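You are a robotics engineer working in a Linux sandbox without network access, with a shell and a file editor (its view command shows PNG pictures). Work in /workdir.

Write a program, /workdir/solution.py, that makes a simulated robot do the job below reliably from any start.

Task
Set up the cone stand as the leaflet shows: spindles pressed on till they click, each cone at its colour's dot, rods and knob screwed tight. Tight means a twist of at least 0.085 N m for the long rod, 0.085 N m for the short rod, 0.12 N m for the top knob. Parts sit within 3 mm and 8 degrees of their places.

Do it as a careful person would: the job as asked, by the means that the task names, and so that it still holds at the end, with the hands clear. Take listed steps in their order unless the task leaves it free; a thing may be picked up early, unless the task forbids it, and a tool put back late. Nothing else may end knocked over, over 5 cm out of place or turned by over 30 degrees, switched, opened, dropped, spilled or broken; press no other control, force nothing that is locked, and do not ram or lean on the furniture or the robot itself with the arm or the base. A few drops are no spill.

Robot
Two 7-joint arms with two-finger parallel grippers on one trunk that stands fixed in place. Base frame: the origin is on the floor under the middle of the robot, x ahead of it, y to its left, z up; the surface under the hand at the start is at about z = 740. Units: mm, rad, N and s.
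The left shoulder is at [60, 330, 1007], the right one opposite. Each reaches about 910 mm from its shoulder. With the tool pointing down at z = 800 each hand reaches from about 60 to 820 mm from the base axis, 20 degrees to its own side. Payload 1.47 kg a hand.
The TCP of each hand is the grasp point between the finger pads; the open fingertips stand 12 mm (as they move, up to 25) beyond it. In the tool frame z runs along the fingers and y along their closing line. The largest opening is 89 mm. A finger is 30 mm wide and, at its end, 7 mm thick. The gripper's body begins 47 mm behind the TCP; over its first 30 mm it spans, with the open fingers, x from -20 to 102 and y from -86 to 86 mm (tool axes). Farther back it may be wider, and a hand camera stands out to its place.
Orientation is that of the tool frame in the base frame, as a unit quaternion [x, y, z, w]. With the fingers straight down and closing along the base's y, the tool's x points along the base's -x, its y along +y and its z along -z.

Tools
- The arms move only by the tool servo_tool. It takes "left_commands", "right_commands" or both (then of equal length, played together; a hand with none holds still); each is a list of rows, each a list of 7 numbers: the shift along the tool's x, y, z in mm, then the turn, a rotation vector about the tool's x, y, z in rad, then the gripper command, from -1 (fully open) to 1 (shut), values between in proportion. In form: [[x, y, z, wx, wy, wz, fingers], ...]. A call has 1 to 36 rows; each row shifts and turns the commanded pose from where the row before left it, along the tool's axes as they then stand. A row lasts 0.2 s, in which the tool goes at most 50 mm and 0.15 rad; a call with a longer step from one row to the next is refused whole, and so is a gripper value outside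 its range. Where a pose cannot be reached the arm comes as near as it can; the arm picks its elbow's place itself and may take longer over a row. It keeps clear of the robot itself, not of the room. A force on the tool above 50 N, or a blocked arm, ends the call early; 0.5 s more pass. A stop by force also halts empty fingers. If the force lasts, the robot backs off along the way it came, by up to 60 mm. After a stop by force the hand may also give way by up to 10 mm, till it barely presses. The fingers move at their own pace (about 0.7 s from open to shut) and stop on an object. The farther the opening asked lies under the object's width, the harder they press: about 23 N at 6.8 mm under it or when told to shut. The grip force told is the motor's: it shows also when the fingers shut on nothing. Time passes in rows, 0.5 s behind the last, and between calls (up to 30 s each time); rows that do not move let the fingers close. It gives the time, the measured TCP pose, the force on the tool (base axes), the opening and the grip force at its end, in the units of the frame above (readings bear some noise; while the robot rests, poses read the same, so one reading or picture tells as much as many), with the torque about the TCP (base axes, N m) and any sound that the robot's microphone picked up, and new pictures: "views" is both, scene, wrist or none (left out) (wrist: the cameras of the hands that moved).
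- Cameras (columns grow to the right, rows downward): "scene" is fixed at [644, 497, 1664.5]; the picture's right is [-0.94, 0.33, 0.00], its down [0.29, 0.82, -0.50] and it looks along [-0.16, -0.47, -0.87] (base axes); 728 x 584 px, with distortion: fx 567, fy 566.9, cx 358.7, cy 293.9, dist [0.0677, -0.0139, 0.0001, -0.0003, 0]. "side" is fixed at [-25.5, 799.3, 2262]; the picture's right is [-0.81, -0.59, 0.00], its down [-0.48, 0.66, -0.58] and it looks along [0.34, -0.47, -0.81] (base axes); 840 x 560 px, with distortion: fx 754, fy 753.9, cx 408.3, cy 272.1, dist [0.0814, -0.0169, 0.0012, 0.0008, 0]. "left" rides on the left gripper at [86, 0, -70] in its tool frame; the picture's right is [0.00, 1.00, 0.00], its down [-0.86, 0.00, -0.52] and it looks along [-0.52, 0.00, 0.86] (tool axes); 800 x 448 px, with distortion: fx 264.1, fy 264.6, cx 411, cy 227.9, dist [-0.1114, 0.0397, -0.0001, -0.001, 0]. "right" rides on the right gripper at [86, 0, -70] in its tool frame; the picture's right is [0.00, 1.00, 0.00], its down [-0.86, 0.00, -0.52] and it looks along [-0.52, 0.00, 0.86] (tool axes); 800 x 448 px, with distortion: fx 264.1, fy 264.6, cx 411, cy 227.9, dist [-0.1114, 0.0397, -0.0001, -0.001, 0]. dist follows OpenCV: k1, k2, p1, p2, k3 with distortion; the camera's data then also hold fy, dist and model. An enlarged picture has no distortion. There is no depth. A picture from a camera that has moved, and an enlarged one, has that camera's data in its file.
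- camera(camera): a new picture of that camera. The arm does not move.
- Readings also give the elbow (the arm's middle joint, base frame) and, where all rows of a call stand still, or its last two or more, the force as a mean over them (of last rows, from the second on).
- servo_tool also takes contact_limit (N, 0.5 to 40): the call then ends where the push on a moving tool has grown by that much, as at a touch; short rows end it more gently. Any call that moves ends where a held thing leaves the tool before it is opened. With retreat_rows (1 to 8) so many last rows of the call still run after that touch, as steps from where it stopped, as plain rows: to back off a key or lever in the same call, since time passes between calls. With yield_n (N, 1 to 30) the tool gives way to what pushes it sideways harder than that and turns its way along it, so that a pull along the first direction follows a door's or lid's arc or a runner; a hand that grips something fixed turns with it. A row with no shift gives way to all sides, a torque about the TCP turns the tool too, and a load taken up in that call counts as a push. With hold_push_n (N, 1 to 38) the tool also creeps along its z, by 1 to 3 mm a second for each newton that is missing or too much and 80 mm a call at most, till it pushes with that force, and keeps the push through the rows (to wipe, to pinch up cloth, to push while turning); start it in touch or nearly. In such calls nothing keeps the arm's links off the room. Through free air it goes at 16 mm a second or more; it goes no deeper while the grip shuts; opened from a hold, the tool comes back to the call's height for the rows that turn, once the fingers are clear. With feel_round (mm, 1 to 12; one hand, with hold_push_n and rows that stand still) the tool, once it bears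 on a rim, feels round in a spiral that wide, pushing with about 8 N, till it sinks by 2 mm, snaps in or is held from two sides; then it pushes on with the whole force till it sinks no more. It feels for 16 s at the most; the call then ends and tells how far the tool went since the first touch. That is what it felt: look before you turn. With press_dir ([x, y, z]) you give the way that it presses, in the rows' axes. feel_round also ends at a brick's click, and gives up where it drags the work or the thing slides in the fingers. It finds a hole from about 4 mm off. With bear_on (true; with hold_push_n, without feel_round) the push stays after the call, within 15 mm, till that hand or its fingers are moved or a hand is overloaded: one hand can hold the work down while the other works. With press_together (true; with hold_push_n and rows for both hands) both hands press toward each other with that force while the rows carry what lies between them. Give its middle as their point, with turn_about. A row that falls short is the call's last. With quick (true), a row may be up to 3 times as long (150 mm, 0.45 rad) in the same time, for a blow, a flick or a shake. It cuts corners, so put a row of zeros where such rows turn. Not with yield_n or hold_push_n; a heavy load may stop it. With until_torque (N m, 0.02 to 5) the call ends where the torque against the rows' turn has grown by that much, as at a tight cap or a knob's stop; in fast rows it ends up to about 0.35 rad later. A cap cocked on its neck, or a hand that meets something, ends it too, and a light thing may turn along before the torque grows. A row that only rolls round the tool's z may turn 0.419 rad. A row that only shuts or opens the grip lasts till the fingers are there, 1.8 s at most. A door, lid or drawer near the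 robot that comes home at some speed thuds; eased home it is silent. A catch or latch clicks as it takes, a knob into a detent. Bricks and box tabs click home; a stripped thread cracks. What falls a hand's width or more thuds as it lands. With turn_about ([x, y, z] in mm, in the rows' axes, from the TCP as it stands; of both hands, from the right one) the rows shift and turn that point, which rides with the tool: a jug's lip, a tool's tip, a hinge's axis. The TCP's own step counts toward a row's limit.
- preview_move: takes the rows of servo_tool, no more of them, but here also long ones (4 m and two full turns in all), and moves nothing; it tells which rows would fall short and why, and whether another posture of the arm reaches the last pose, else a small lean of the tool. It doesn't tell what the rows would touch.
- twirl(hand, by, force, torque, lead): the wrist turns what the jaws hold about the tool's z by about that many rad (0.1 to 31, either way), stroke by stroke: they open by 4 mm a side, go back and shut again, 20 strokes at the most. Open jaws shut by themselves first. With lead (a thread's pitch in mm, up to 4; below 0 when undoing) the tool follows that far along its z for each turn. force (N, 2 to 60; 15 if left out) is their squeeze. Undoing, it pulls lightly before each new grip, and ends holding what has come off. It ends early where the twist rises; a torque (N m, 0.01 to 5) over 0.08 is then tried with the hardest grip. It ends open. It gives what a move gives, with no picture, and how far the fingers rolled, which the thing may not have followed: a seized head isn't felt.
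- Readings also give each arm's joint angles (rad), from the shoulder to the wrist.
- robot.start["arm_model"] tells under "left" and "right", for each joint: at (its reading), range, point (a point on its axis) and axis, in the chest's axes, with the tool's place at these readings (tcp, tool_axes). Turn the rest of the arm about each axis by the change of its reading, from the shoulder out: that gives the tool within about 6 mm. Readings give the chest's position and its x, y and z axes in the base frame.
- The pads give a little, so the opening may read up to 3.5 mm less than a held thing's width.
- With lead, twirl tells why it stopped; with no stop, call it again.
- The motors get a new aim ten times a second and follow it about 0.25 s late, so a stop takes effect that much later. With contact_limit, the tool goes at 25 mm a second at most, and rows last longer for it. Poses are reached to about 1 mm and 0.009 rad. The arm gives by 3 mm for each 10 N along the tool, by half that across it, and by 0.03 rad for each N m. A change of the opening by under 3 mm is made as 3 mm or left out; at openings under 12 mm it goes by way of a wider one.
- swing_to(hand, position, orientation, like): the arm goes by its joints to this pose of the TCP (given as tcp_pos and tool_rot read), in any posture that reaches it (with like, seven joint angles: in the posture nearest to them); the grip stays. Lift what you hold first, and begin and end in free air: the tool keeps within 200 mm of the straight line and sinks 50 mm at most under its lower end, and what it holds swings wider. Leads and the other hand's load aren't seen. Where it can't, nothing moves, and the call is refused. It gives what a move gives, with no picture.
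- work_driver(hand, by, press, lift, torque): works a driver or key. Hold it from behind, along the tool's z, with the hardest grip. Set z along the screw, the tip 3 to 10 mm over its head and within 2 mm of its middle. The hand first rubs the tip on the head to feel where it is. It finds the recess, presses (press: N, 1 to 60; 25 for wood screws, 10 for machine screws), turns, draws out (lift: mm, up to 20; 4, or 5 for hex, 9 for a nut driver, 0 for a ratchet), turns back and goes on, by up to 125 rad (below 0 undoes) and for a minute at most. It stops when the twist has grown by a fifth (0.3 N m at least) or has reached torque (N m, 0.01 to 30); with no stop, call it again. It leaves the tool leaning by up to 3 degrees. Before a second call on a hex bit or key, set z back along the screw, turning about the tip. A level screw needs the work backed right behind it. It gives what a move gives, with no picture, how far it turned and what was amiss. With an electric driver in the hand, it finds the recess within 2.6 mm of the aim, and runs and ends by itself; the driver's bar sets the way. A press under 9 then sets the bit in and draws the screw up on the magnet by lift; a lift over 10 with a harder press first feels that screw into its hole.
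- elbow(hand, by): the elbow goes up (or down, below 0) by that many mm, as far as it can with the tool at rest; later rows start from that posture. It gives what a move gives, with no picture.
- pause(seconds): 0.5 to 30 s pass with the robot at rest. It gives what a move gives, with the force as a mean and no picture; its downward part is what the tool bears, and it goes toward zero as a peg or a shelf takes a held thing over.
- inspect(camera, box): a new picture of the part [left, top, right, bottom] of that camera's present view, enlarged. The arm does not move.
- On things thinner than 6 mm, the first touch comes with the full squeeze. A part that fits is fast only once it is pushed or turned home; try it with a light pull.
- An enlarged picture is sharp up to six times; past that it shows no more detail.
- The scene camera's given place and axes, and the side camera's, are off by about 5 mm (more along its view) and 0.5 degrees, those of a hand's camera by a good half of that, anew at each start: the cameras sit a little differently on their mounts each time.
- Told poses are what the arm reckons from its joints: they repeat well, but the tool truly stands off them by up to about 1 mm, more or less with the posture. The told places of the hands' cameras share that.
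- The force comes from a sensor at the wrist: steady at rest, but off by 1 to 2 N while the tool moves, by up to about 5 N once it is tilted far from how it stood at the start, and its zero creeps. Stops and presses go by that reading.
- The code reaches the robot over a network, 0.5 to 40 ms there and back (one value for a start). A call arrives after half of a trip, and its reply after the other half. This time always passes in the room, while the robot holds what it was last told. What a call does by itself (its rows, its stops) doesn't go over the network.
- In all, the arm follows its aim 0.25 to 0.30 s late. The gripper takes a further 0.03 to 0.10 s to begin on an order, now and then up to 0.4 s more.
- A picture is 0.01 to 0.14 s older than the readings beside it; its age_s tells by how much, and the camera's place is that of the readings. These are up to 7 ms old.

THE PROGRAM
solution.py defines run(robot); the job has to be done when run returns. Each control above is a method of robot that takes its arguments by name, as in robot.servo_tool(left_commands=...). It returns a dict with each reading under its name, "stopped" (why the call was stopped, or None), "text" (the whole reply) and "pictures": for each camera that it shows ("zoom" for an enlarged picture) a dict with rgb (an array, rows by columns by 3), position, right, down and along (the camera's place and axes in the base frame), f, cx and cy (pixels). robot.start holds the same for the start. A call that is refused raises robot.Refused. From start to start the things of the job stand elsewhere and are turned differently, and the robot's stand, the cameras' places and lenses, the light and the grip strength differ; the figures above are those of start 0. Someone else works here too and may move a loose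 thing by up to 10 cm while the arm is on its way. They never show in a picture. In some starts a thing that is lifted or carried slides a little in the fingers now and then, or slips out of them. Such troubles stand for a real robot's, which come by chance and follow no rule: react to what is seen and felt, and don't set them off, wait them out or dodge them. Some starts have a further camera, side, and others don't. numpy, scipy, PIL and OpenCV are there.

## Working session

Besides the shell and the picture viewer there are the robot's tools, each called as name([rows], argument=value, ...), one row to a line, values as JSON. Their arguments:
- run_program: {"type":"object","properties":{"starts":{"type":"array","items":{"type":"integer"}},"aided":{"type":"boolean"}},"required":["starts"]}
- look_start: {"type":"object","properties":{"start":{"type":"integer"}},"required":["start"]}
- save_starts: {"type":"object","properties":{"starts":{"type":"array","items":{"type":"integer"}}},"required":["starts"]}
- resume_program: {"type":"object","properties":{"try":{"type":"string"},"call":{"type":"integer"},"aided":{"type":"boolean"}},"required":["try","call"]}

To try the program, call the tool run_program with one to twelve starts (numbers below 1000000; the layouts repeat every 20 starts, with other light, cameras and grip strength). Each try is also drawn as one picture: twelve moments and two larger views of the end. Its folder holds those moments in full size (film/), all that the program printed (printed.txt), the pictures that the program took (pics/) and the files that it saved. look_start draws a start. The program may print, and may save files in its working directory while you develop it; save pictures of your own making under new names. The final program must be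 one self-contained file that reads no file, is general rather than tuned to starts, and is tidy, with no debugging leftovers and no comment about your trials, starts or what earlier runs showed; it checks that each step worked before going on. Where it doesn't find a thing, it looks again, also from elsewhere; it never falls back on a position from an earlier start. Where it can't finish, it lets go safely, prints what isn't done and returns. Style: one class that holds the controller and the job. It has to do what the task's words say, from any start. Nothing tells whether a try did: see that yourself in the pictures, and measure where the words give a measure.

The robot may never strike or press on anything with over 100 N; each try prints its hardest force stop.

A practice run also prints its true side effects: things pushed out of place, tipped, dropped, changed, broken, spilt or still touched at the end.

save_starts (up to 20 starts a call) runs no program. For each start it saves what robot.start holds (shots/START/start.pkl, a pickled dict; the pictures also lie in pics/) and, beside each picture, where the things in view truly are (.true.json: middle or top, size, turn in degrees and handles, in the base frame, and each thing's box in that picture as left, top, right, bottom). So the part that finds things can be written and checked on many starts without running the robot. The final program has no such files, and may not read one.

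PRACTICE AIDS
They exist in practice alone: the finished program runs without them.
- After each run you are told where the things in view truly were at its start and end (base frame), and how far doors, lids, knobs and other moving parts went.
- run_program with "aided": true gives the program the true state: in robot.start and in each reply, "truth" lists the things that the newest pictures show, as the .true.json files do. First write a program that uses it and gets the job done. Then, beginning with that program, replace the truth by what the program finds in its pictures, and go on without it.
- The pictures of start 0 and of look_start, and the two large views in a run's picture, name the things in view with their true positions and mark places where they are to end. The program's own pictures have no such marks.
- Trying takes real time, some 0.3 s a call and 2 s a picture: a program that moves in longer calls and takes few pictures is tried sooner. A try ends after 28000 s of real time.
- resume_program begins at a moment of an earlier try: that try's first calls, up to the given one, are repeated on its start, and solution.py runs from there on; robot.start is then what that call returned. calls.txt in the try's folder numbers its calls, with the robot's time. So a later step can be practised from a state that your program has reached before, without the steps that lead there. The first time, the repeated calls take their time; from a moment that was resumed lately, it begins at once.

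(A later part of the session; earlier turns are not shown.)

```bash
cd /workdir && cat src/c_base.py
```

```text
class ConeStand:
    """The controller and the job."""

    def __init__(self, robot):
        self.robot = robot
        self.now = dict(robot.start)
        self.lens = {hand: robot.start["pictures"][hand] for hand in SIDES}
        self.fix = {hand: np.zeros(6) for hand in SIDES}
        self.white = {hand: np.full(3, 220.0) for hand in SIDES}
        self.jaws = {hand: -1.0 for hand in SIDES}
        self.aim = {hand: self.pose(hand) for hand in SIDES}
        self.holds = {hand: None for hand in SIDES}
        self.world = Record(plate=part("plate", [560, 0, 740 + PLATE_THICK], yaw=0.0),
                            trays=[], walls=[], easel=np.zeros((0, 3)), pegs=[], loose=[], mistaken=[], blocked=[])
        self.steps = []
        self.clicked = False

    # ------------------------------------------------------------ moving

    def call(self, tool, **arguments):
        reply = getattr(self.robot, tool)(**arguments)
        self.now.update(reply)
        self.clicked |= any(line.startswith("heard") and "snap" in line for line in reply["text"].splitlines())
        return reply

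    def pose(self, hand):
        axes = Rotation.from_quat(self.now[hand + "_tool_rot"]).as_matrix()
        return np.array(self.now[hand + "_tcp_pos"], float), axes

    def opening(self, hand):
        return self.now[hand + "_opening"]

    def roll(self, hand):
        return -SIDES[hand] * self.now[hand + "_joint angles"][6]

    def in_hand(self, hand):
        return carried(self.holds[hand], *self.pose(hand))

    def check_holds(self):
        for hand, hold in self.holds.items():
            if hold and self.opening(hand) < max(FULL_OPENING * (1 - self.jaws[hand]) / 2 + 1, 0.4 * hold.width):
                self.holds[hand] = None
                raise Mishap(f"the {hold.kind} slipped out of the fingers")

    def still(self, hand, count):
        return [[0.0] * 6 + [self.jaws[hand]] for _ in range(count)]

    def servo(self, hand, rows, **options):
        for first in range(0, len(rows), 36):
            batch = rows[first:first + 36]
            reply = self.call("servo_tool", views="none", **{hand + "_commands": batch}, **options)
            self.follow_aim(hand, batch, bool(reply["stopped"]) or "hold_push_n" in options)
            self.check_holds()
            if reply["stopped"]:
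                break
        return reply

    def follow_aim(self, hand, rows, broken_off):
        """Keeps track of the commanded pose, which the tool only follows to within its joints' play."""
        position, axes = self.aim[hand]
        path = [(position, axes)]
        for row in rows:
            position, axes = position + axes @ row[:3], axes @ turn(row[3:6])
            path.append((position, axes))
        told, told_axes = self.pose(hand)
        if broken_off:
            position, axes = min(path, key=lambda p: norm(p[0] - told) + 200 * norm(p[1] - told_axes))
            way = path[-1][0] - path[0][0]
            way = unit(way) if norm(way) > 0.1 else axes[:, 2]
            position = position + way * (way @ (told - position))
        off, off_turn = told - position, turn_vector(told_axes @ axes.T)
        share = 0.3 if norm(path[-1][0] - path[0][0]) > 25 else 0.0
        self.aim[hand] = (position + off * (1 if norm(off) > 3 else share),
                          turn(off_turn * (1 if norm(off_turn) > 0.02 else share / 3)) @ axes)

    def move(self, hand, position, axes=None, step=30.0, **options):
        """A short, straight move."""
        start, start_axes = self.aim[hand]
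        shift = start_axes.T @ (position - start)
        rotation = np.zeros(3) if axes is None else turn_vector(start_axes.T @ axes)
        count = int(max(norm(shift) / step, norm(rotation) / 0.14)) + 1
        steps = [np.r_[shift @ turn(rotation * i / count), rotation] / count for i in range(count)]
        return self.servo(hand, [[*row.tolist(), self.jaws[hand]] for row in steps], **options)

    def shift(self, hand, by, **options):
        return self.move(hand, self.aim[hand][0] + by, **options)

    def move_exactly(self, hand, position, axes):
        self.move(hand, position, axes)
        for _ in range(2):
            told, told_axes = self.pose(hand)
            if norm(position - told) > 0.25 or norm(axes - told_axes) > 0.006:
                self.shift(hand, position - told, axes=axes @ told_axes.T @ self.aim[hand][1])

    def feel_along(self, hand, goal, enough, limit=4):
        """Goes gently straight toward a goal till it meets something. Gives whether it got within some distance of it.

        A stop farther off is tried again, as the force reading wavers while the tool moves.
        """
        way = unit(goal - self.pose(hand)[0])
        for _ in range(3):
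            reply = self.shift(hand, way * (way @ (goal - self.pose(hand)[0])), step=4, contact_limit=limit)
            if not reply["stopped"] or way @ (goal - self.pose(hand)[0]) <= enough:
                return True
        return False

    def lift(self, hand, height):
        """Lifts the held part with a light pull. Gives whether it came free."""
        return self.feel_along(hand, self.pose(hand)[0] + UP * height, 3, limit=6)

    def swing_arm(self, hand, stop):
        """A move by the joints that keeps the elbow up."""
        position, axes = stop_pose(hand, stop)
        like, roll = posture(hand, position, axes), -SIDES[hand] * stop[2]
        if wrist_locks(like):
            like[4:] = 0, 0, roll
        else:
            like[6] = np.clip(roll + wrapped(like[6] - roll), -3, 3)
        try:
            self.call("swing_to", hand=hand, position=position.tolist(), like=like.tolist(),
                      orientation=Rotation.from_matrix(axes).as_quat().tolist())
            self.aim[hand] = self.pose(hand)
            self.check_holds()
        except self.robot.Refused:
            self.move(hand, position, axes)

    def obstacles(self, hand=None, but=None):
        """Points on all that a hand might run into; on the other hand too if it's said which one moves."""
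        world, plate = self.world, self.world.plate
        clouds = [surface(thing) for thing in world.loose + world.pegs + parts_on(plate) if thing is not but]
        clouds += [rim_of(tray, margin, 80)[0] for tray in world.trays for margin in (0, RIM_WIDTH)]
        clouds += [on_plate(plate, np.vstack([grid(PLATE_HALF, 9), CORNERS * STUD_OFFSET + 8 * UP, 10 * UP]))]
        clouds += [hand_surface(*self.pose(OTHER[hand]), self.opening(OTHER[hand]))] if hand else []
        return np.vstack(clouds + [world.easel])

    def plan_route(self, hand, position, axes):
        """The shortest way to a pose that keeps clear of everything, and by how much it falls short of that, if at all.

        A load is carried low. An empty hand crosses over all loose things nearby, as they may have been moved.
        """
        here, here_axes = self.pose(hand)
        cloud, hold, opening = self.obstacles(hand), self.holds[hand], self.opening(hand)
        start = (here, here_axes[:, 2], self.roll(hand) + wrapped(roll_of(hand, here, here_axes) - self.roll(hand)))
        goal = (position, axes[:, 2], roll_of(hand, position, axes))
        ends = [(stop[0], clearance(*stop_pose(hand, stop), opening, hold, cloud) - 1) for stop in (start, goal)]

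        def shortfall(stop):
            pose = stop_pose(hand, stop)
            needed = min(16, *(room + 0.15 * norm(stop[0] - end) for end, room in ends))
            return max(needed - clearance(*pose, opening, hold, cloud), -spare_reach(hand, *pose) - 3)

        line, centre = np.linspace(here, position, 12), self.world.plate.foot
        tops = [surface(thing)[:, 2].max() for thing in self.world.loose
                if not hold and apart(line, thing.foot).min() < 190]
        lowest = max(tops + [centre[2]]) + 17 + max(30, hold.foot[2] if hold else 0)
        detours = [centre + 150 * heading(a * DEG) for a in (90, 135, 180, 225, 270)]
        detours.append((here + position) / 2 - [130, 0, 0])
        best = (None, np.inf)
        for route in routes(hand, start, goal, lowest, detours):
            worst = 0.0
            for stop in stops_along(route, 14):
                worst = max(worst, shortfall(stop))
                if worst >= best[1]:
                    break
            best = min(best, (route, worst), key=lambda option: option[1])
            if worst == 0:
                break
        return best

    def travel(self, hand, position, axes):
        route, shortfall = self.plan_route(hand, position, axes)
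        if shortfall > 13:
            raise Mishap("there's no clear way for the arm")
        for stop in stops_along(route, 150):
            self.swing_arm(hand, stop)
        self.call("pause", seconds=0.5)
        self.aim[hand] = self.pose(hand)
        if norm(self.pose(hand)[0] - position) > 10:
            raise Mishap("the arm didn't get where it was sent")

    def park(self, hand):
        place = np.array([400.0, 370.0 * SIDES[hand], 1060.0])
        if norm(self.pose(hand)[0] - place) > 10:
            self.travel(hand, place, tool_down(np.pi))

    def set_jaws(self, hand, opening):
        self.jaws[hand] = float(np.clip(1 - 2 * opening / FULL_OPENING, -1, 1))
        self.servo(hand, self.still(hand, 1))

    def let_go(self, hand, opening):
        self.holds[hand] = None
        self.set_jaws(hand, opening)

    # ------------------------------------------------------------ looking

    def look(self, hand, points, margin=12):
        """An enlarged picture of some points, from where the hand now is."""
        position, axes = self.pose(hand)
        lens = self.lens[hand]
        size = np.array(lens["rgb"].shape[1::-1])
        q = ((np.reshape(points, (-1, 3)) - position) @ axes - CAMERA_PLACE) @ CAMERA_AXES.T
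        flat = np.clip(q[:, :2] / np.maximum(q[:, 2:], 1), -1.5, 1.5)
        square = (flat ** 2).sum(axis=1, keepdims=True)
        distortion = 1 + lens["dist"][0] * square + lens["dist"][1] * square ** 2
        pixels = flat * distortion * lens["f"] + [lens["cx"], lens["cy"]]
        half = size / 2 * np.clip(((np.ptp(pixels, axis=0) + 2 * margin) / size).max(), 1 / 5.5, 1)
        centre = np.clip((pixels.min(axis=0) + pixels.max(axis=0)) / 2, half, size - half)
        return self.enlarge(hand, np.r_[centre - half, centre + half])

    def enlarge(self, hand, box):
        reply = self.call("inspect", camera=hand, box=[float(edge) for edge in box])
        return self.view_of(hand, reply["pictures"]["zoom"], self.opening(hand), self.fix[hand])

    def view_of(self, hand, picture, opening, fix):
        """A hand camera's picture, with the tool's pose and the pixels that its own gripper covers."""
        view = make_view(picture, fix)
        view.white = self.white[hand]
        camera_axes = np.c_[picture["right"], picture["down"], picture["along"]]
        view.axes = Rotation.from_matrix(camera_axes @ CAMERA_AXES).as_matrix()
        view.position = picture["position"] - view.axes @ CAMERA_PLACE
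        for corners in box_corners(gripper_boxes(opening)[np.r_[0, 3:11]]):
            blot_out(view, view.position + corners @ view.axes.T)
        return view
```

```bash
cd /workdir && cat src/d_job.py | head -420
```

```text
    def look_at(self, hand, thing, margin=10):
        return self.look(hand, (surface(thing)[:, None] + margin * CORNERS).reshape(-1, 3), 0)

    def go_to_see(self, hand, target, eye, yaw=np.pi):
        """Takes a hand's camera to an eye point, or higher where something is in the way."""
        self.park(OTHER[hand])
        cloud = self.obstacles(hand)
        poses = [vantage(hand, target, eye + UP * lift, yaw) for lift in range(0, 160, 20)]
        clear = (pose for pose in poses if clearance(*pose, self.opening(hand), self.holds[hand], cloud) > 20)
        self.travel(hand, *next(clear, poses[-1]))

    def wide_view(self, hand):
        """The part of the camera's picture that the fingers leave free."""
        rows, columns = self.lens[hand]["rgb"].shape[:2]
        left = np.clip(self.lens[hand]["cx"] - 0.306 * columns, 0, 0.388 * columns)
        return self.enlarge(hand, [left, 0, left + 0.612 * columns, 0.612 * rows])

    def find_plate(self, hand):
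        """Looks for the plate from above where it was, then from further places."""
        plate = self.world.plate
        for dx, dy in ((0, 0), (-90, 130), (-90, -130), (60, 0)):
            target = plate.foot + [dx, dy, 0]
            self.go_to_see(hand, target, target + [-20, 40 * SIDES[hand], 375])
            view = self.wide_view(hand)
            found = search_plate(view, plate, 260, np.arange(-45, 45, 5) * DEG)
            if found.score > 0.7:
                ray = found.foot - view.eye
                found = moved(found, foot=found.foot + ray / ray[2] * (plate.foot[2] - found.foot[2]))
                self.world.plate = refine([view], found, slack=(3, 3, 0.01), lean=0.001)
                return
        raise Mishap("the plate isn't in sight")

    def calibrate(self, hand):
        """Finds how a hand's camera sits on its mount from views of the plate. Gives those views."""
        side = SIDES[hand]
        for _ in range(3):
            centre, views = self.world.plate.foot, []
            for dx, dy, yaw in CALIBRATION_EYES:
                self.go_to_see(hand, centre, centre + [dx, dy * side, 240], yaw * side * DEG)
                views.append(self.look(hand, centre + 100 * CORNERS, 0))
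            fix, plate, misfit = mounting_error(views, self.world.plate)
            if misfit < 0.7:
                views = [self.view_of(hand, view.picture, self.opening(hand), fix) for view in views]
                whites = [colour_at(view, on_plate(plate, grid(60, 15))) for view in views]
                self.white[hand] = np.median([white for white in whites if white is not None], axis=0)
                self.fix[hand], self.world.plate = fix, plate
                return [moved(view, white=self.white[hand]) for view in views]
            self.find_plate(hand)
        raise Mishap(f"the {hand} camera can't be calibrated")

    def dot_colours(self, views):
        """The colour of the dot at each of the plate's corners."""
        seen = [[colour_name(200 * shade(view, rgb)) for view in views
                 if (rgb := colour_at(view, place + circle(4, 8)[0])) is not None]
                for place in on_plate(self.world.plate, CORNERS * DOT_OFFSET)]
        return max(permutations(COLOURS), key=lambda order: sum(names.count(name) for names, name in zip(seen, order)))

    def survey(self, lost=None, resting=None):
        """Looks over the whole table and notes the trays, the leaflet and every loose part.

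        `lost` is a kind of part that may have fallen, and `resting` one part that is known already.
        """
        world, centre, views = self.world, self.world.plate.foot, []
        for hand, side in SIDES.items():
            for x, y, eye_x, eye_y in SURVEY_STATIONS + (FURTHER_STATIONS if lost else ()):
                self.go_to_see(hand, centre + [x, y * side, -10], centre + [eye_x, eye_y * side, 320])
                views.append(self.wide_view(hand))
        for view, thing in product(views, parts_on(world.plate)):
            if SHAPES[thing.kind].length > 60:
                blot_out(view, surface(thing))
        world.trays, world.walls = find_trays_and_leaflet(views, world.plate)
        easels = [easel_points(wall, centre[2] - PLATE_THICK) for wall in world.walls]
        world.easel = np.vstack([np.zeros((0, 3))] + easels)
        wanted = {kind: sum(step.kind == kind for step in self.to_do()) for kind in SURE}
        world.loose = find_parts(views, world, [resting] if resting else [], wanted, lost)

    def seated(self, step, seat):
        """A step's part as it should sit, with the fitted parts that may hide it."""
        cover = [thing for thing in parts_on(self.world.plate)
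                 if thing.kind != "pad" and 20 < apart(thing.foot, seat) < 80]
        return part(step.kind, seat, colour=step.colour, cover=cover)

    def find_on_seat(self, step):
        """A step's part if it is on its seat or part of the way down onto it, else None."""
        thing, entry, views = self.seated(step, self.seat_of(step)), entry_of(step.kind), []
        hand = "left" if thing.foot[1] > 0 else "right"
        for dy in (-45, 45):
            self.go_to_see(hand, middle(thing), point_on(thing, SHAPES[step.kind].length + 190) + [-50, dy, 0])
            views.append(self.look(hand, stacked(surface(thing), (0, entry)), 25))
        seen = settle(views, best_fit(views, [thing], stacked(grid(4, 1), np.arange(0, entry + 2, 2)), 1.0), 1.5)
        return seen if seen.score > SURE[step.kind] - 0.1 and seen.colour == step.colour else None

    # ------------------------------------------------------------ planning

    def to_do(self):
        return [step for step in self.steps if step.name not in [done.name for done in self.world.plate.parts]]

    def seat_of(self, step):
        return on_plate(self.world.plate, step.foot)

    def turn_to_place(self, step, spoke):
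        """The least turn about the upright that lays the ring's spokes as the leaflet shows them; 0 for other parts."""
        return wrapped(self.world.plate.yaw + bearing(step.spoke) - bearing(spoke), THIRD) if spoke.any() else 0.0

    def plan_seating(self, hand, hold, step):
        """The cost of the best way to hold a part over its seat, and the tool's spin about the upright for that."""
        cloud, seat, entry = self.obstacles(), self.seat_of(step), entry_of(step.kind)
        spins = SPINS
        if hold.spoke.any():
            spins = self.turn_to_place(step, upright_pose(hold, seat, 0)[1] @ hold.spoke) + np.arange(3) * THIRD

        def cost(spin):
            pose = upright_pose(hold, seat, spin)
            sighting = sighting_pose(*pose, entry)
            effort = max(strain(hand, *stop) for stop in (pose, (pose[0] + UP * (entry + 14), pose[1]), sighting))
            if effort == np.inf:
                return effort
            return (effort + squeeze(clearance(*pose, GRIPS[step.kind].room, None, cloud))
                    + squeeze(clearance(*sighting, GRIPS[step.kind].width, hold, cloud) - 4))

        return min((cost(spin), spin) for spin in spins)

    def plan_pick(self, hand, thing, lean):
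        """The cost of the best grasp of a loose part, and a function that gives that grasp from the part's pose."""
        world, cloud = self.world, self.obstacles(but=thing)
        cloud = cloud[apart(cloud, thing.foot) < 330]
        floor = float(floor_at(world, point_on(thing, np.array([0, 10.0]))).min())
        best = (np.inf, None)
        for cost, style in sorted(grasp_styles(thing, floor, lean), key=lambda option: option[0]):
            grip = style(thing) if cost < best[0] else None
            if grip is None or strain(hand, grip.position, grip.axes) == np.inf:
                continue
            position, axes, hover = grip.position, grip.axes, hover_over(thing, grip)
            cost += max(strain(hand, position, axes), strain(hand, hover, axes))
            cost += CRAMPED * (hand_surface(position, axes, grip.width)[:, 2].min() < floor - 0.5)
            cost += sum(8 for other in world.blocked
                        if norm(other.position - position) < 8 and abs(other.axes[:, 1] @ axes[:, 1]) > 0.85)
            if cost >= best[0] or clearance(position, axes, grip.room, None, world.easel) <= 4:
                continue
            for narrow in (0, 8):
                opening = grip.room - narrow
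                room = min(clearance(position, axes, gap, None, cloud) for gap in (opening, grip.width))
                if cost + narrow / 4 + squeeze(room) >= best[0]:
                    continue
                above = min(clearance(hover + UP * height, axes, opening, None, cloud) for height in range(0, 150, 25))
                total = cost + narrow / 4 + squeeze(min(room, above - 2)) + 12 * (room < 0.5)
                if above > 3 and total < best[0]:
                    best = (total, partial(style, narrow=narrow))
        return best

    def plan_fetch(self, step):
        """Which hand takes which part, and how. A part that doesn't stand goes by way of the other hand."""
        things = [thing for thing in self.world.loose if (thing.kind, thing.colour) == (step.kind, step.colour)]
        things = [thing for thing in things if apart(thing.foot, self.seat_of(step)) < 10] or things
        if not things:
            self.world.mistaken.clear()
            raise Mishap(f"no {step.name} is in sight")
        sample_part, plans, picks = part(step.kind, np.zeros(3)), [], {}
        for hand, lean in product(SIDES, np.arange(0, -31, -10) * DEG):
            grip = top_grasp(sample_part, 0, lean)
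            hold = hold_of(sample_part, grip.position, grip.axes)
            seating = self.plan_seating(hand, hold, step)[0] if lean == 0 or step.kind in AT_CORNERS else np.inf
            for number, thing in enumerate(things):
                stands = thing.axis[2] > STANDING
                picker, key = (hand, (hand, number, lean)) if stands else (OTHER[hand], (hand, number))
                if key not in picks:
                    picks[key] = self.plan_pick(picker, thing, lean)
                doubt = 30 * max(0, SURE[step.kind] - thing.score)
                in_the_way = within(moved(self.world.plate, half=PLATE_HALF), middle(thing))
                cost = picks[key][0] + min(seating, 40) - 7 * lean + doubt + (not stands) - 15 * in_the_way
                plans.append(Record(cost=cost, hand=hand, picker=picker, thing=thing, style=picks[key][1], lean=lean,
                                    cramped=picks[key][0] >= CRAMPED))
        return min(plans, key=lambda plan: plan.cost)

    def blocker_of(self, thing):
        """The part that is most in the way of the fingers at another one, and that lifts off; None if there's none."""
        points = surface(thing)
        gaps = [(distance_to(other, points).min(), other) for other in self.world.loose if other is not thing]
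        for other in parts_on(self.world.plate):
            if other.kind == "cone":
                gaps.append((distance_to(other, points).min(), other))
            elif other.kind == "ring":
                gaps.append((apart(points, other.foot).min() - 2 * RING_RADIUS, other))
        return min(gaps + [(45, None)], key=lambda option: option[0])[1]

    def can_seat(self, hand, step):
        """Whether a part is held so that it can be fitted; a part for the middle has to be straight in the hand."""
        hold = self.holds[hand]
        held_well = angle(hold.axis, -UP) < (35 if step.kind in AT_CORNERS else 4) * DEG
        return held_well and self.plan_seating(hand, hold, step)[0] < 40

    def plan_handover(self, giver, lean):
        """The giver's pose that offers its part, top end first, and a function that gives the other hand's grasp."""
        taker, hold = OTHER[giver], self.holds[giver]
        cloud, tips = self.obstacles(), hold.covered + 3
        options = []
        for height, rise in product((930, 1000, 1070), (45 * DEG, 20 * DEG, 0)):
            axis = np.array([0, SIDES[taker] * np.cos(rise), np.sin(rise)])
            thing = part(hold.kind, [430, 0, height] - axis * 10, axis)
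            styles = [partial(top_grasp, spin=spin, lean=lean, tips=tips) for spin in SPINS[::3]]
            grips = [(style(thing), style) for style in styles]
            takes = [(strain(taker, grip.position, grip.axes), grip, style) for grip, style in grips]
            takes = [(effort + squeeze(clearance(grip.position, grip.axes, grip.room, None, cloud) - 16), grip, style)
                     for effort, grip, style in takes if effort < np.inf]
            for spin in SPINS[::3]:
                axes = frame_about(axis) @ turn(UP * spin) @ frame_about(hold.axis).T
                position = thing.foot - axes @ hold.foot
                effort = strain(giver, position, axes) + 4 * (axes[2, 2] + 1) + 4 * (1 - axis[2]) + (height - 930) / 200
                if effort == np.inf or axes[2, 2] > 0.1 or axes[1, 2] * SIDES[giver] > -0.2:
                    continue
                effort += squeeze(clearance(position, axes, hold.width, hold, cloud) - 16)
                body = hand_surface(position, axes, hold.width + 16)
                options += [(effort + more + 3 * abs(axes[:, 1] @ grip.axes[:, 1])
                             + squeeze(clearance(grip.position, grip.axes, grip.room, None, body)),
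                             (position, axes), style) for more, grip, style in takes]
        if not options:
            raise Mishap(f"the {hold.kind} can't be passed on")
        return min(options, key=lambda option: option[0])[1:]

    # ------------------------------------------------------------ taking and putting down

    def close_on(self, hand, thing, grip, away):
        """Goes in along a direction to a grasp, shuts the fingers and checks that they hold the part."""
        gap = (self.pose(hand)[0] - grip.position) @ away
        self.move_exactly(hand, grip.position + away * gap, grip.axes)
        if not self.feel_along(hand, self.pose(hand)[0] - away * gap, 3, limit=5):
            self.shift(hand, away * gap)
            self.world.blocked.append(grip)
            raise Mishap(f"the fingers met something beside the {thing.kind}")
        position, axes = self.pose(hand)
        self.set_jaws(hand, grip.width - 4.5 if thing.kind == "pad" else 0)
        position = position + away * (away @ (self.pose(hand)[0] - position))
        if not -3.5 < self.opening(hand) - grip.width < 3:
            self.set_jaws(hand, grip.room)
            self.shift(hand, away * gap)
            raise Mishap(f"the fingers missed the {thing.kind}")
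        self.holds[hand] = moved(hold_of(thing, position, axes), width=self.opening(hand), covered=grip.covered)

    def sight_part(self, hand, thing, play, hinge=None):
        """A part's pose from close by; from a second place too where its height isn't sure."""
        views = [self.look_at(hand, thing)]
        if play:
            (position, axes), opening, cloud = self.pose(hand), self.opening(hand), self.obstacles(hand)

            def room(shift):
                way = [clearance(position + share * shift, axes, opening, None, cloud) for share in (0.3, 0.6, 1)]
                return min(12, spare_reach(hand, position + shift, axes), *way)

            shifts = [0, 60, -25], [0, -60, -25], [0, 35, -35], [0, -35, -35], [50, 0, -25], [-40, 0, -25]
            self.shift(hand, max([axes @ shift for shift in shifts] + [50 * UP], key=room))
            views.append(self.look_at(hand, thing))
            self.move(hand, position)
        return settle(views, thing, play, hinge)

    def pick(self, hand, thing, style, lean):
        """Looks closely at a loose part and shuts the fingers on it; the grasp of a tilted part is planned anew."""
        if style is None:
            raise Mishap(f"the {thing.kind} is out of reach")
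        world, grip = self.world, style(thing)
        self.park(OTHER[hand])
        self.set_jaws(hand, grip.room)
        self.travel(hand, hover_over(thing, grip), grip.axes)
        seen = self.sight_part(hand, thing, height_play(world, thing))
        if seen.score < SURE[thing.kind] - 0.1:
            seen = max(seen, self.sight_part(hand, moved(thing, play=6.0), 6.0), key=lambda fit: fit.score)
        if seen.score < SURE[thing.kind] - 0.2 or seen.colour != thing.colour:
            world.mistaken.append(thing)
            raise Mishap(f"the {thing.kind} isn't where it was")
        world.loose = [seen if other is thing else other for other in world.loose]
        if min(abs(seen.axis[2]), abs(thing.axis[2])) < PLUMB:
            cost, style = self.plan_pick(hand, seen, lean)
            if cost == np.inf:
                raise Mishap(f"the {thing.kind} can't be gripped where it lies")
            grip = style(seen)
            self.set_jaws(hand, grip.room)
            self.travel(hand, hover_over(seen, grip), grip.axes)
        self.close_on(hand, seen, style(seen), approach(seen, style(seen)))
        world.loose = [other for other in world.loose if other is not seen]
        if "rod" in seen.kind and seen.axis[2] > STANDING and floor_at(world, seen.foot) < world.plate.foot[2]:
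            world.pegs.append(part("stud", seen.foot))

    def hand_over(self, giver, lean):
        taker = OTHER[giver]
        pose, style = self.plan_handover(giver, lean)
        self.travel(giver, *pose)
        thing = self.in_hand(giver)
        grip = style(thing)
        self.set_jaws(taker, grip.room)
        standoff = SHAPES[thing.kind].length - GRIPS[thing.kind].tips + 35
        self.travel(taker, grip.position + thing.axis * standoff, grip.axes)
        thing, hinge = moved(thing, shown=(thing.covered, np.inf)), self.pose(giver)[1][:, 1]
        seen = self.sight_part(taker, thing, 2.0, hinge)
        if seen.score < 0.5:
            seen = max(seen, self.sight_part(taker, thing, 8.0, hinge), key=lambda fit: fit.score)
        self.close_on(taker, seen, style(seen), seen.axis)
        self.let_go(giver, self.opening(giver) + 16)
        self.shift(giver, -70 * self.pose(giver)[1][:, 2])

    def plan_put_down(self, hand):
        """The tool's pose that sets its part on a free spot between or on the trays."""
        world, hold, cloud = self.world, self.holds[hand], self.obstacles()
        outlines = [on_plate(world.plate, CORNERS * PLATE_HALF)] + [rim_of(tray, 0, 9)[0] for tray in world.trays]
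        known = cv2.convexHull(np.float32(np.vstack(outlines)[:, :2]))
        body = surface(hold) - middle(hold)
        radius = norm(np.cross(body, hold.up), axis=1).max()
        level = moved(hold, foot=middle(hold) + hold.up * (body @ hold.up).min(), axis=hold.up)
        options = []
        for spot in world.plate.foot + grid(360, 20):
            spot[2] = floor_at(world, spot)
            room = apart(cloud[cloud[:, 2] < spot[2] + 120], spot).min() - radius
            if inside(known, spot) > 45 and room > 12:
                off_the_trays = spot[2] < world.plate.foot[2] - PLATE_THICK + 1
                cost = apart(spot, [450, 0, 0]) / 60 - min(room, 45) / 15 + 1.5 * off_the_trays
                poses = [upright_pose(level, spot, spin) for spin in SPINS[::4]]
                options += [(cost + strain(hand, pose[0] + 30 * UP, pose[1]), pose) for pose in poses]
        options = [(cost + squeeze(clearance(*pose, hold.width + 16, None, cloud)), pose)
                   for cost, pose in sorted(options, key=lambda option: option[0])[:60] if cost < np.inf]
        if not options:
            raise Mishap(f"there's no room to put the {hold.kind} down")
        return min(options, key=lambda option: option[0])[1]

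    def put_down(self, hand):
        """Sets the held part down: standing if it's held from its top, else about as it lay."""
        position, axes = self.plan_put_down(hand)
        self.park(OTHER[hand])
        self.travel(hand, position + 30 * UP, axes)
        self.feel_along(hand, position - 22 * UP, 25)
        thing, overrun = self.in_hand(hand), position[2] - self.pose(hand)[0][2]
        self.world.loose.append(moved(thing, foot=thing.foot + UP * overrun, score=1.0, play=0.0))
        self.let_go(hand, thing.width + 16)
        self.shift(hand, UP * 60, step=15)

    def take(self, hand, thing, style, lean):
        """Picks a part up and lifts it off whatever it stands on."""
        self.pick(hand, thing, style, lean)
        on_a_seat = within(moved(self.world.plate, half=PLATE_HALF), thing.foot)
        if not self.lift(hand, max(30, (entry_of(thing.kind) + 12) * on_a_seat)):
            self.withdraw(hand, thing.kind, thing.foot)
            raise Mishap(f"the {thing.kind} is caught on something")

    def set_aside(self, thing):
        """Moves a part to a free spot. If it was fitted, that is to be done again."""
        world = self.world
        if not any(thing is other for other in world.loose):
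            world.plate.parts = tuple(step for step in world.plate.parts if step.name != thing.name)
            world.loose.append(thing)
        _, style, hand = min(((*self.plan_pick(hand, thing, 0), hand) for hand in SIDES), key=lambda option: option[0])
        self.take(hand, thing, style, 0)
        self.put_down(hand)

    def fetch(self, step):
        """Gets a part into a hand that can fit it, by way of the table if need be.

        Gives that hand, or None if earlier steps had to be undone to get at the part.
        """
        cleared = 0
        for _ in range(7):
            plan = self.plan_fetch(step)
            blocker = self.blocker_of(plan.thing) if plan.cramped and cleared < 3 else None
            if blocker:
                self.set_aside(blocker)
                cleared += 1
                continue
            hand = plan.picker
            self.take(hand, plan.thing, plan.style, plan.lean)
            if self.to_do()[0] is not step:
                self.put_down(hand)
                return None
            if hand != plan.hand and self.holds[hand].covered < np.inf:
                self.hand_over(hand, plan.lean)
                hand = plan.hand
            if self.can_seat(hand, step):
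                return hand
            self.put_down(hand)
        raise Mishap(f"no hand can bring the {step.name} to its place")

    # ------------------------------------------------------------ fitting

    def sight_seat(self, hand, step):
        """Brings the held part near its seat. Gives the seat as this hand sees it, and the tool's spin."""
        fit = FITS[step.kind]
        for _ in range(3):
            self.park(OTHER[hand])
            cost, spin = self.plan_seating(hand, self.holds[hand], step)
            if cost == np.inf:
                break
            seat = self.seat_of(step)
            self.travel(hand, *sighting_pose(*upright_pose(self.holds[hand], seat, spin), entry_of(step.kind)))
            if has_slid(self.look_at(hand, self.in_hand(hand)), self.holds[hand]):
                raise Mishap(f"the {step.kind} slid in the fingers")
            mate = part(fit.mate, seat + UP * (fit.mate_seat - fit.seat))
            mate.cover = [self.in_hand(hand)] + [thing for thing in parts_on(self.world.plate)
                                                 if thing.kind != mate.kind and apart(thing.foot, seat) < 80]
            view = self.look_at(hand, mate, 12)
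            seen = settle([view], best_fit([view], [mate], grid(6, 0.8), 0.8), 0)
            if seen.score > (0.35 if norm(seen.foot - mate.foot) < 2 else 0.45):
                error = (seen.foot - mate.foot) * [1, 1, 0]
                self.world.plate = moved(self.world.plate, foot=self.world.plate.foot + error / 2)
                return seat + error, spin
            self.find_plate(OTHER[hand])
        raise Mishap(f"the place for the {step.name} isn't found")

    def rise_over(self, hand, seat):
        return self.in_hand(hand).foot[2] - seat[2]

    def push(self, hand, force):
        """Pushes straight down, against the arm's sideways give, till a click or some force; then eases off."""
        start, rest = self.pose(hand)[0], np.array(self.now[hand + "_ft_force"])
        sent = start
        for _ in range(36):
            load = self.now[hand + "_ft_force"] - rest
            if self.clicked or load[2] > force:
                break
            step = (start + 0.25 * load - self.pose(hand)[0]) * [0.8, 0.8, 0] - 1.5 * UP
            sent = self.pose(hand)[0] if self.shift(hand, step)["stopped"] else sent + step
        self.shift(hand, self.pose(hand)[0] - sent)
        self.aim[hand] = self.pose(hand)

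    def feel_round(self, hand, force, rows):
```

```bash
cd /workdir && cat devtail.py; echo ------; cat t28.py; echo -----; cat x0.py; echo ----; cat x.py; echo; echo ----; cat x4.py
```

```text
import pickle,time,zlib,traceback,sys,os
np.set_printoptions(precision=1,suppress=True,linewidth=200)
_settle=settle; _slid=has_slid; LIMIT=999; DROP=None; AGAIN=False
class Stop(Exception): pass
class Dev(ConeStand):
    def __init__(s,robot):
        s.n=0; s.f=open('log.txt','w'); s.views=0; os.makedirs('v',exist_ok=True); os.makedirs('st',exist_ok=True); s.truth=None; s.t0=time.time(); s.count=0; s.again=False
        s.rng=np.random.default_rng(zlib.crc32(str(robot.start['left_joint angles']).encode())); s.dropped=set(); s.drop_in=None
        if robot.start['clock']>0:
            s.robot=robot; s.__dict__.update(min((pickle.load(open('/workdir/runs/'+f.replace('/workdir/','').replace('runs/','').replace(':','/st/')+('' if f.endswith('pkl') else '.pkl'),'rb')) for f in RESUME.split(',')),key=lambda d:sum(np.linalg.norm(d['aim'][h][0]-robot.start[h+'_tcp_pos']) for h in SIDES))); s.now=dict(robot.start); s.clicked=False; s.again=s.again or AGAIN
            if not hasattr(s.world,'easel'): s.world.easel=np.vstack([easel_points(w,740) for w in s.world.walls])
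            s.steps=[p for p in s.world.plate.parts if p.name not in [t.name for t in s.steps]]+s.steps
            for k in ('pegs','blocked'): vars(s.world).setdefault(k,[])
            for t in s.world.loose+list(s.world.plate.parts)+s.steps+[s.world.plate]+s.world.mistaken: vars(t).setdefault('shown',WHOLE); vars(t).setdefault('play',0.)
        else: super().__init__(robot)
        global settle,has_slid
        def logged(views,thing,play,hinge=None):
            r=_settle(views,thing,play,hinge)
            if len(views)<3 and hasattr(views[0],'id'):
                s.log('  settle',thing.kind,[v.id for v in views],'play',play,'d',r.foot-thing.foot,'axis',np.round(r.axis,2).tolist(),'score %.2f'%r.score,r.colour or '')
                pickle.dump(([v.id for v in views],thing,r,play),open(f'v/fit{views[-1].id:03d}.pkl','wb'))
            return r
        settle=logged
    def log(s,*a): print(*a,file=s.f,flush=True)
    def call(s,tool,**k):
        try: r=super().call(tool,**k)
        except s.robot.Refused as e: s.log('REFUSED',tool,str(e)[:200]); raise
        s.n+=1
        if 'truth' in r and tool in('inspect','camera'): s.truth=r['truth']
        for h in [h for h in SIDES if h+'_commands' in k or k.get('hand')==h]:
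            ex=[l[:200 if tool=='twirl' else 48] for l in r['text'].split('\n') if l and not l.startswith(('left_','right_','clock','chest')) and 'joints allow' not in l]
            opt=[f'{a[:4]}={b}' for a,b in k.items() if a in('contact_limit','hold_push_n','feel_round','until_torque')]
            s.log(s.n,tool[:5],h[0],r[h+'_tcp_pos'],'F',r[h+'_ft_force'],'Tz',r[h+'_ft_torque'][2],'o',r[h+'_opening'],'j',np.round(r[h+'_joint angles'],1).tolist() if tool=='swing_to' else r[h+'_joint angles'][6],'t',round(r['clock']),*opt,*ex)
        return r
    def view_of(s,hand,picture,opening,fix):
        v=super().view_of(hand,picture,opening,fix); s.views+=1; v.id=s.views
        pic=dict(picture); pic['rgb']=cv2.imencode('.png',picture['rgb'])[1]
        pickle.dump((hand,pic,opening,fix,s.white[hand],s.holds[hand],s.truth,s.n),open(f'v/{v.id:03d}.pkl','wb'))
        hold=s.holds[hand]
        if hold and s.truth:
            th=carried(hold,v.position,v.axes); T=[e for e in s.truth if hold.kind in e['name'].split()[-1] and np.linalg.norm(middle(th)-e['centre'])<40]
            for e in T: s.log('  HOLD',v.id,hold.kind,'true-believed (tool)',v.axes.T@(e['centre']-middle(th)),'tilt',e['tilt'],round(angle(th.axis,UP)/DEG))
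        return v
    def snapshot(s,again):
        pickle.dump({**{k:getattr(s,k) for k in 'lens fix white jaws aim holds world steps n views'.split()},'again':again},open(f'st/{s.n}.pkl','wb'))
    def fit(s,step,resting):
        if s.again: s.again=False; raise Mishap('resumed')
        if step.name!=getattr(s,'last',None): s.count+=1; s.last=step.name
        if s.count>LIMIT: raise Stop
        s.snapshot(False); s.log('=====',s.n,step.name,'real %.0f'%(time.time()-s.t0),'RESTING %s'%(resting.foot-s.seat_of(step)) if resting else '')
        try: super().fit(step,resting)
        except ValueError: s.log('!!!!! MISHAP',traceback.format_exc()); raise
    def sight_seat(s,hand,step):
        if DROP and DROP(s,step) and step.name not in s.dropped: s.dropped.add(step.name); s.drop_in=int(s.rng.integers(0,3))
        try: return super().sight_seat(hand,step)
        finally: s.drop_in=None
    def swing_arm(s,hand,stop):
        if s.drop_in is not None and s.holds[hand]:
            s.drop_in-=1
            if s.drop_in<0:
                s.drop_in=None; p,A=s.pose(hand); d=A.T@(stop[0]-p); n=int(np.linalg.norm(d)/25)+1; k=int(s.rng.integers(0,n)); j=s.jaws[hand]; o=1-2*(s.opening(hand)+7)/FULL_OPENING
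                s.log('  FORCED DROP',s.holds[hand].kind); s.call('servo_tool',views='none',**{hand+'_commands':[[*map(float,d/n),0,0,0,j if i<k else o] for i in range(n)]}); s.aim[hand]=s.pose(hand)
                s.servo(hand,s.still(hand,1))
        super().swing_arm(hand,stop)
    def plan_fetch(s,step):
        p=super().plan_fetch(step); s.log('  plan',p.picker,p.hand,p.thing.foot,np.round(p.thing.axis,2).tolist(),'cost %.1f'%p.cost,{k:round(float(v),2) for k,v in (p.style.keywords.items() if p.style else ())},'lean',round(p.lean/DEG),'CRAMPED'*bool(p.cramped)); return p
    def survey(s,*a):
        s.log('===== survey',s.n); super().survey(*a); s.log('  plate',s.world.plate.foot,'%.3f'%s.world.plate.yaw,'trays',len(s.world.trays),'walls',len(s.world.walls))
        for t in s.world.loose: s.log('   ',t.kind,t.colour or '',t.foot,np.round(t.axis,2).tolist(),'%.2f'%t.score,t.play or '')
    def recover(s,step):
        s.snapshot(True); s.log('===== recover',s.n)
        try: return super().recover(step)
        except ValueError: s.log('!!!!! MISHAP',traceback.format_exc()); raise
    def plan_route(s,h,p,A):
        r=super().plan_route(h,p,A)
        if r[1]>2: s.log('  SHORTFALL %.1f'%r[1],h,s.pose(h)[0],p)
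        return r
    def set_aside(s,t): s.log('  set_aside',t.kind,t.colour or '',t.foot); super().set_aside(t)
    def put_down(s,h): s.log('  put_down'); super().put_down(h)
    def lower(s,h,seat,e): r=super().lower(h,seat,e); s.log('  rise %.1f'%s.rise_over(h,seat), 'xy',(s.in_hand(h).foot-seat)[:2]); return r
_init=Mishap.__init__
def run(robot):
    d=Dev(robot)
    Mishap.__init__=lambda e,*a:(d.log('!!!!! MISHAP',d.n,*a),_init(e,*a))[1]
    try: d.run()
    except Stop: pass
    except Exception: print(traceback.format_exc()[-700:])
    print('calls',d.n,'views',d.views,'real %.0f'%(time.time()-d.t0))
------
"""rebuilds the last survey of a clean run from its pictures"""
import sys,glob,re,json,pickle,numpy as np
from PIL import Image
import solution as S
np.set_printoptions(precision=1,suppress=True)
def load(f):
    d=json.load(open(f[:-3]+'json')); d['rgb']=np.array(Image.open(f).convert('RGB')); return d
run='046_start77'
F=sorted(glob.glob(f'runs/{run}/pics/*_zoom.png'),key=lambda f:int(re.findall(r'(\d+)_zoom',f)[0]))
c=S.ConeStand.__new__(S.ConeStand); c.white={h:np.full(3,220.) for h in S.SIDES}; Z=np.zeros(6)
v=c.view_of('left',load(F[0]),88,Z); p=S.search_plate(v,S.part('plate',[560,0,754],yaw=0.),260,np.arange(-45,45,5)*S.DEG); ray=p.foot-v.eye; p=S.moved(p,foot=p.foot+ray/ray[2]*(754-p.foot[2]))
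fix={}
for h,G in (('left',F[1:7]),('right',F[7:13])):
    fix[h],p,e=S.mounting_error([c.view_of(h,load(f),88,Z) for f in G],p)
    c.white[h]=np.median([S.colour_at(c.view_of(h,load(f),88,fix[h]),S.on_plate(p,S.grid(60,15))) for f in G],axis=0)
c.world=w=S.Record(plate=p,trays=[],walls=[],easel=None,pegs=[],loose=[],mistaken=[],blocked=[])
c.steps=c.list_steps(S.COLOURS); p.parts=tuple(c.steps[:3])
views=[c.view_of(h,load(f),24,fix[h]) for h,G in (('left',F[-26:-13]),('right',F[-13:])) for f in G]
w.trays,w.walls=S.find_trays_and_leaflet(views,p); w.easel=np.vstack([S.easel_points(x,p.foot[2]-14) for x in w.walls])
w.loose=S.find_parts(views,w,[],{k:sum(s.kind==k for s in c.to_do()) for k in S.SURE},'spindle')
print(p.foot,[S.cv2.approxPolyDP(x,8,True)[:,0].tolist() for x in w.walls])
for t in w.loose:
    if t.kind in('spindle','holder'): print(t.kind,t.foot,t.axis.round(2).tolist(),round(t.score,2))
pickle.dump((w,c.steps),open('w77.pkl','wb'))
Image.fromarray(np.hstack([views[0].rgb,views[11].rgb])).save('pics/a.png')
-----

----
def DROP(s,step): return s.rng.random()<0.3

----
_ss=Dev.sight_seat
def ss(s,hand,step):
    seat,spin=_ss(s,hand,step)
    if step.kind=='spindle': seat=seat+s.rng.uniform(1.2,2.4)*heading(s.rng.uniform(0,7))
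    return seat,spin
Dev.sight_seat=ss
_fit=Dev.fit
def fit(s,step,resting):
    if s.count==5 and not s.dropped:
        s.dropped.add('x'); d=80*heading(s.rng.uniform(0,7)); s.log('  FORCED plate shift',d); s.world.plate=moved(s.world.plate,foot=s.world.plate.foot+d,yaw=s.world.plate.yaw+0.2)
    _fit(s,step,resting)
Dev.fit=fit
LIMIT=7
```

```bash
cd /workdir && sed -n 420,760p src/d_job.py
```

```text
    def feel_round(self, hand, force, rows):
        down = -self.pose(hand)[1][2]
        self.servo(hand, self.still(hand, rows), hold_push_n=force, feel_round=4, press_dir=down.tolist())

    def press_home(self, hand, seat):
        """Presses a spindle on till it clicks. Where it stays on the stud's rim or won't click, it is felt round."""
        if self.rise_over(hand, seat) > ON_RIM:
            self.push(hand, 10)
        if not self.clicked and self.rise_over(hand, seat) > ON_RIM:
            self.feel_round(hand, 8, 3)
        self.push(hand, 24)
        if not self.clicked:
            self.feel_round(hand, 20, 6)
        if not self.clicked:
            self.push(hand, 36)

    def twist(self, hand):
        return -float(self.pose(hand)[1][:, 2] @ self.now[hand + "_ft_torque"])

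    def tighten(self, hand, twist, zero):
        """Turns on in small steps till the part takes a twist, slips or turns freely. Gives the greatest twist."""
        twists = [0.0]
        while self.roll(hand) < 2.95 and max(twists) < twist and len(twists) < (25 if max(twists[-2:]) > 0.035 else 5):
            self.servo(hand, [[0, 0, 0, 0, 0, 0.05, 1.0]] + self.still(hand, 1))
            twists.append(self.twist(hand) - zero)
        return max(twists)

    def roll_to(self, hand, roll, step, **options):
        """Rolls the wrist to about some angle. Gives whether it was stopped on the way."""
        count = int(np.clip(abs(roll - self.roll(hand)) / step, 1, 36))
        row = [0, 0, 0, 0, 0, float(np.copysign(step, roll - self.roll(hand))), self.jaws[hand]]
        return bool(self.servo(hand, [row] * count, **options)["stopped"])

    def screw_tight(self, hand, seat, least, aim):
        """Turns the held part stroke by stroke till it takes a twist; leaves the fingers open."""
        width, zero, stalls = self.holds[hand].width, self.twist(hand), 0
        self.holds[hand] = None
        for _ in range(18):
            stopped = self.roll_to(hand, 2.5, 0.15, hold_push_n=3, until_torque=0.06)
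            reached = self.tighten(hand, aim, zero) if stopped else 0.0
            height, cut_short = self.pose(hand)[0][2] + 0.3, reached < aim and self.roll(hand) > 2.9
            self.set_jaws(hand, width + 10)
            reached, zero = reached + zero - self.twist(hand), self.twist(hand)
            if reached >= least and not cut_short:
                return True
            stalls += reached > 0.06
            self.roll_to(hand, -2.9 if stalls < 3 else -1.0, 0.4)
            axes = self.pose(hand)[1]
            self.move_exactly(hand, np.r_[seat[:2], height], swing(axes[:, 2], -UP) @ axes)
            if stalls == 3:
                return self.twirl_tight(hand, least)
            self.set_jaws(hand, 0)
            if abs(self.opening(hand) - width) > 3:
                break
        return False

    def twirl_tight(self, hand, twist):
        """Finishes with the hardest grip where the fingers' usual one slips."""
        reply = self.call("twirl", hand=hand, by=3.0, force=40, torque=twist + 0.01, lead=1.0)
        self.aim[hand] = self.pose(hand)
        self.jaws[hand] = 1 - 2 * self.opening(hand) / FULL_OPENING
        return "torque asked" in (reply["stopped"] or "")

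    def lower(self, hand, seat, enough):
        """Lowers the held part till it bears on something. Gives whether it got within some height of its seat."""
        return self.feel_along(hand, self.pose(hand)[0] - UP * (self.rise_over(hand, seat) + 3), enough + 3)

    def slip_on(self, hand, step):
        """Gets the held part onto what it goes on, feeling round where it meets a rim. Gives the seat.

        A part that stays too high is lifted off for another try; if it won't come off, it has caught on already.
        """
        entry = entry_of(step.kind)
        enough = entry + 2 if step.kind == "spindle" else entry - 2 if FITS[step.kind].twist else SEATED
        for _ in range(3):
            seat, spin = self.sight_seat(hand, step)
            position, axes = upright_pose(self.holds[hand], seat, spin)
            self.move_exactly(hand, position + UP * (entry + 14), axes)
            if self.lower(hand, seat, enough):
                return seat
            self.feel_round(hand, 8, 3)
            if self.rise_over(hand, seat) <= enough or self.lower(hand, seat, enough):
                return seat
            if not self.lift(hand, entry + 20 - self.rise_over(hand, seat)):
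                return seat
        raise Mishap(f"the {step.name} won't go on")

    def withdraw(self, hand, kind, seat):
        self.let_go(hand, GRIPS[kind].room)
        height = seat[2] + SHAPES[kind].length + 30 + tip_length(GRIPS[kind].width)
        for _ in range(2):
            if self.pose(hand)[0][2] < height - 3:
                self.shift(hand, UP * (height - self.pose(hand)[0][2]), step=12)

    def fasten(self, hand, step, seat):
        """Screws or presses the held part home and lets go. A spindle may click only as the fingers free it."""
        twist, tight = FITS[step.kind].twist, False
        if twist:
            tight = self.screw_tight(hand, seat, *twist)
        else:
            self.press_home(hand, seat)
        self.withdraw(hand, step.kind, seat)
        if not (tight if twist else self.clicked):
            raise Mishap(f"the {step.name} isn't fast")

    def leave_seated(self, hand, step, seat):
        """Lets go of a part that only rests on its seat and looks at it.

        A cone has play and the ring turns freely, so these are set again where they are a little off.
        """
        hold, axes, thing = self.holds[hand], self.aim[hand][1], self.seated(step, seat)
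        for tries_left in (2, 1, 0):
            if step.kind == "cone" or tries_left < 2:
                self.shift(hand, UP * 3)
                self.move_exactly(hand, seat + UP * 3 - axes @ hold.foot, axes)
                self.lower(hand, seat, SEATED)
            self.withdraw(hand, step.kind, seat)
            seen = settle([self.look_at(hand, thing)], thing, 0)
            off, askew = apart(seen.foot, seat), self.turn_to_place(step, seen.spoke)
            if seen.score < SURE[step.kind] - 0.25 or off > 6:
                break
            most_off, most_askew = (1.1, 2.5 * DEG) if tries_left else (2.4, 7 * DEG)
            if abs(askew) < most_askew and (step.kind != "cone" or off < most_off):
                return
            if tries_left:
                grip = moved(top_grasp(seen, 0, 0), position=seen.foot - axes @ hold.foot, axes=axes)
                self.close_on(hand, seen, grip, UP)
                hold, axes = self.holds[hand], turn(UP * askew) @ axes
        raise Mishap(f"the {step.name} doesn't sit right")

    def fit(self, step, resting):
        """Fits one part. `resting` is that part if it already rests on or over its seat."""
        seat, fastened = self.seat_of(step), step.kind == "spindle" or FITS[step.kind].twist
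        straight = resting is not None and resting.axis[2] > PLUMB
        home = straight and norm(resting.foot - seat) < 2.8 and (self.clicked or not fastened)
        if straight and fastened and not home:
            plan = self.plan_fetch(step)
            self.pick(plan.hand, plan.thing, plan.style, plan.lean)
            self.fasten(plan.hand, step, self.in_hand(plan.hand).foot)
        elif not home:
            hand = self.fetch(step)
            if hand is None:
                return
            (self.fasten if fastened else self.leave_seated)(hand, step, self.slip_on(hand, step))
        self.world.loose = [thing for thing in self.world.loose if thing is not resting]
        self.world.plate.parts += (step,)
        self.clicked = False

    def empty_hands(self):
        for hand in SIDES:
            if self.holds[hand]:
                self.put_down(hand)

    def recover(self, step):
        """Empties the hands and takes a fresh look at everything. Gives the step's part if it is on its seat."""
        self.empty_hands()
        self.world.loose.append(self.seated(step, self.seat_of(step)))
        self.find_plate("right")
        resting = self.find_on_seat(step)
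        self.survey(step.kind, resting)
        return resting

    # ------------------------------------------------------------ the job

    def list_steps(self, colours):
        """The parts in the leaflet's order, each at its place on the plate; the farthest corners come first."""
        corners = sorted(zip(CORNERS, colours), key=lambda pair: -on_plate(self.world.plate, pair[0]) @ [1, -0.3, 0])
        front = unit(sum(corner for corner, colour in corners if colour in ("yellow", "red")))
        steps = []
        for kind, fit in FITS.items():
            if kind in AT_CORNERS:
                steps += [part(kind, corner * STUD_OFFSET + UP * fit.seat, name=f"{kind} for the {colour} corner",
                               colour=colour if kind == "cone" else None) for corner, colour in corners]
            else:
                steps.append(part(kind, UP * fit.seat, name=kind, spoke=front * (kind == "ring")))
        return steps

    def get_ready(self):
        self.find_plate("left")
        self.steps = self.list_steps(self.dot_colours(self.calibrate("left") + self.calibrate("right")))
        self.survey()

    def work(self):
        """Goes through the steps; after a mishap it looks afresh and tries the step again."""
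        mishaps = 0
        for _ in range(70):
            try:
                if not self.steps:
                    self.get_ready()
                else:
                    step = self.to_do()[0]
                    self.fit(step, self.recover(step) if mishaps else None)
                mishaps = 0
            except (Mishap, self.robot.Refused, ValueError) as mishap:
                print(f"Trouble: {mishap}.")
                mishaps += 1
            if mishaps == 7 or (self.steps and not self.to_do()):
                break

    def check_stand(self):
        """Looks once more at a finished stand; outer parts that don't show at their places count as not done."""
        if not self.steps or self.to_do():
            return
        self.find_plate("right")
        plate, views = self.world.plate, []
        centre = plate.foot + 90 * UP
        for hand, side in SIDES.items():
            self.go_to_see(hand, centre, centre + [-70, 70 * side, 270])
            views.append(self.look(hand, stacked(centre + 100 * CORNERS, (-90, 90)), 0))
        outer = [thing for thing in parts_on(plate) if thing.kind in ("cone", "ring", "knob")]
        fits = [(thing, settle(views, thing, 0)) for thing in outer]
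        wrong = [thing.name for thing, seen in fits if seen.score < 0.45 or norm(seen.foot - thing.foot) > 4]
        plate.parts = tuple(step for step in plate.parts if step.name not in wrong)

    def run(self):
        self.work()
        for action in (self.empty_hands, self.check_stand, partial(self.park, "left"), partial(self.park, "right")):
            try:
                action()
            except (Mishap, self.robot.Refused) as mishap:
                print(f"Trouble: {mishap}.")
        undone = [step.name for step in self.to_do()] if self.steps else ["the whole job"]
        print(f"Not done: {', '.join(undone)}." if undone else "The cone stand is set up.")


def run(robot):
    ConeStand(robot).run()
```

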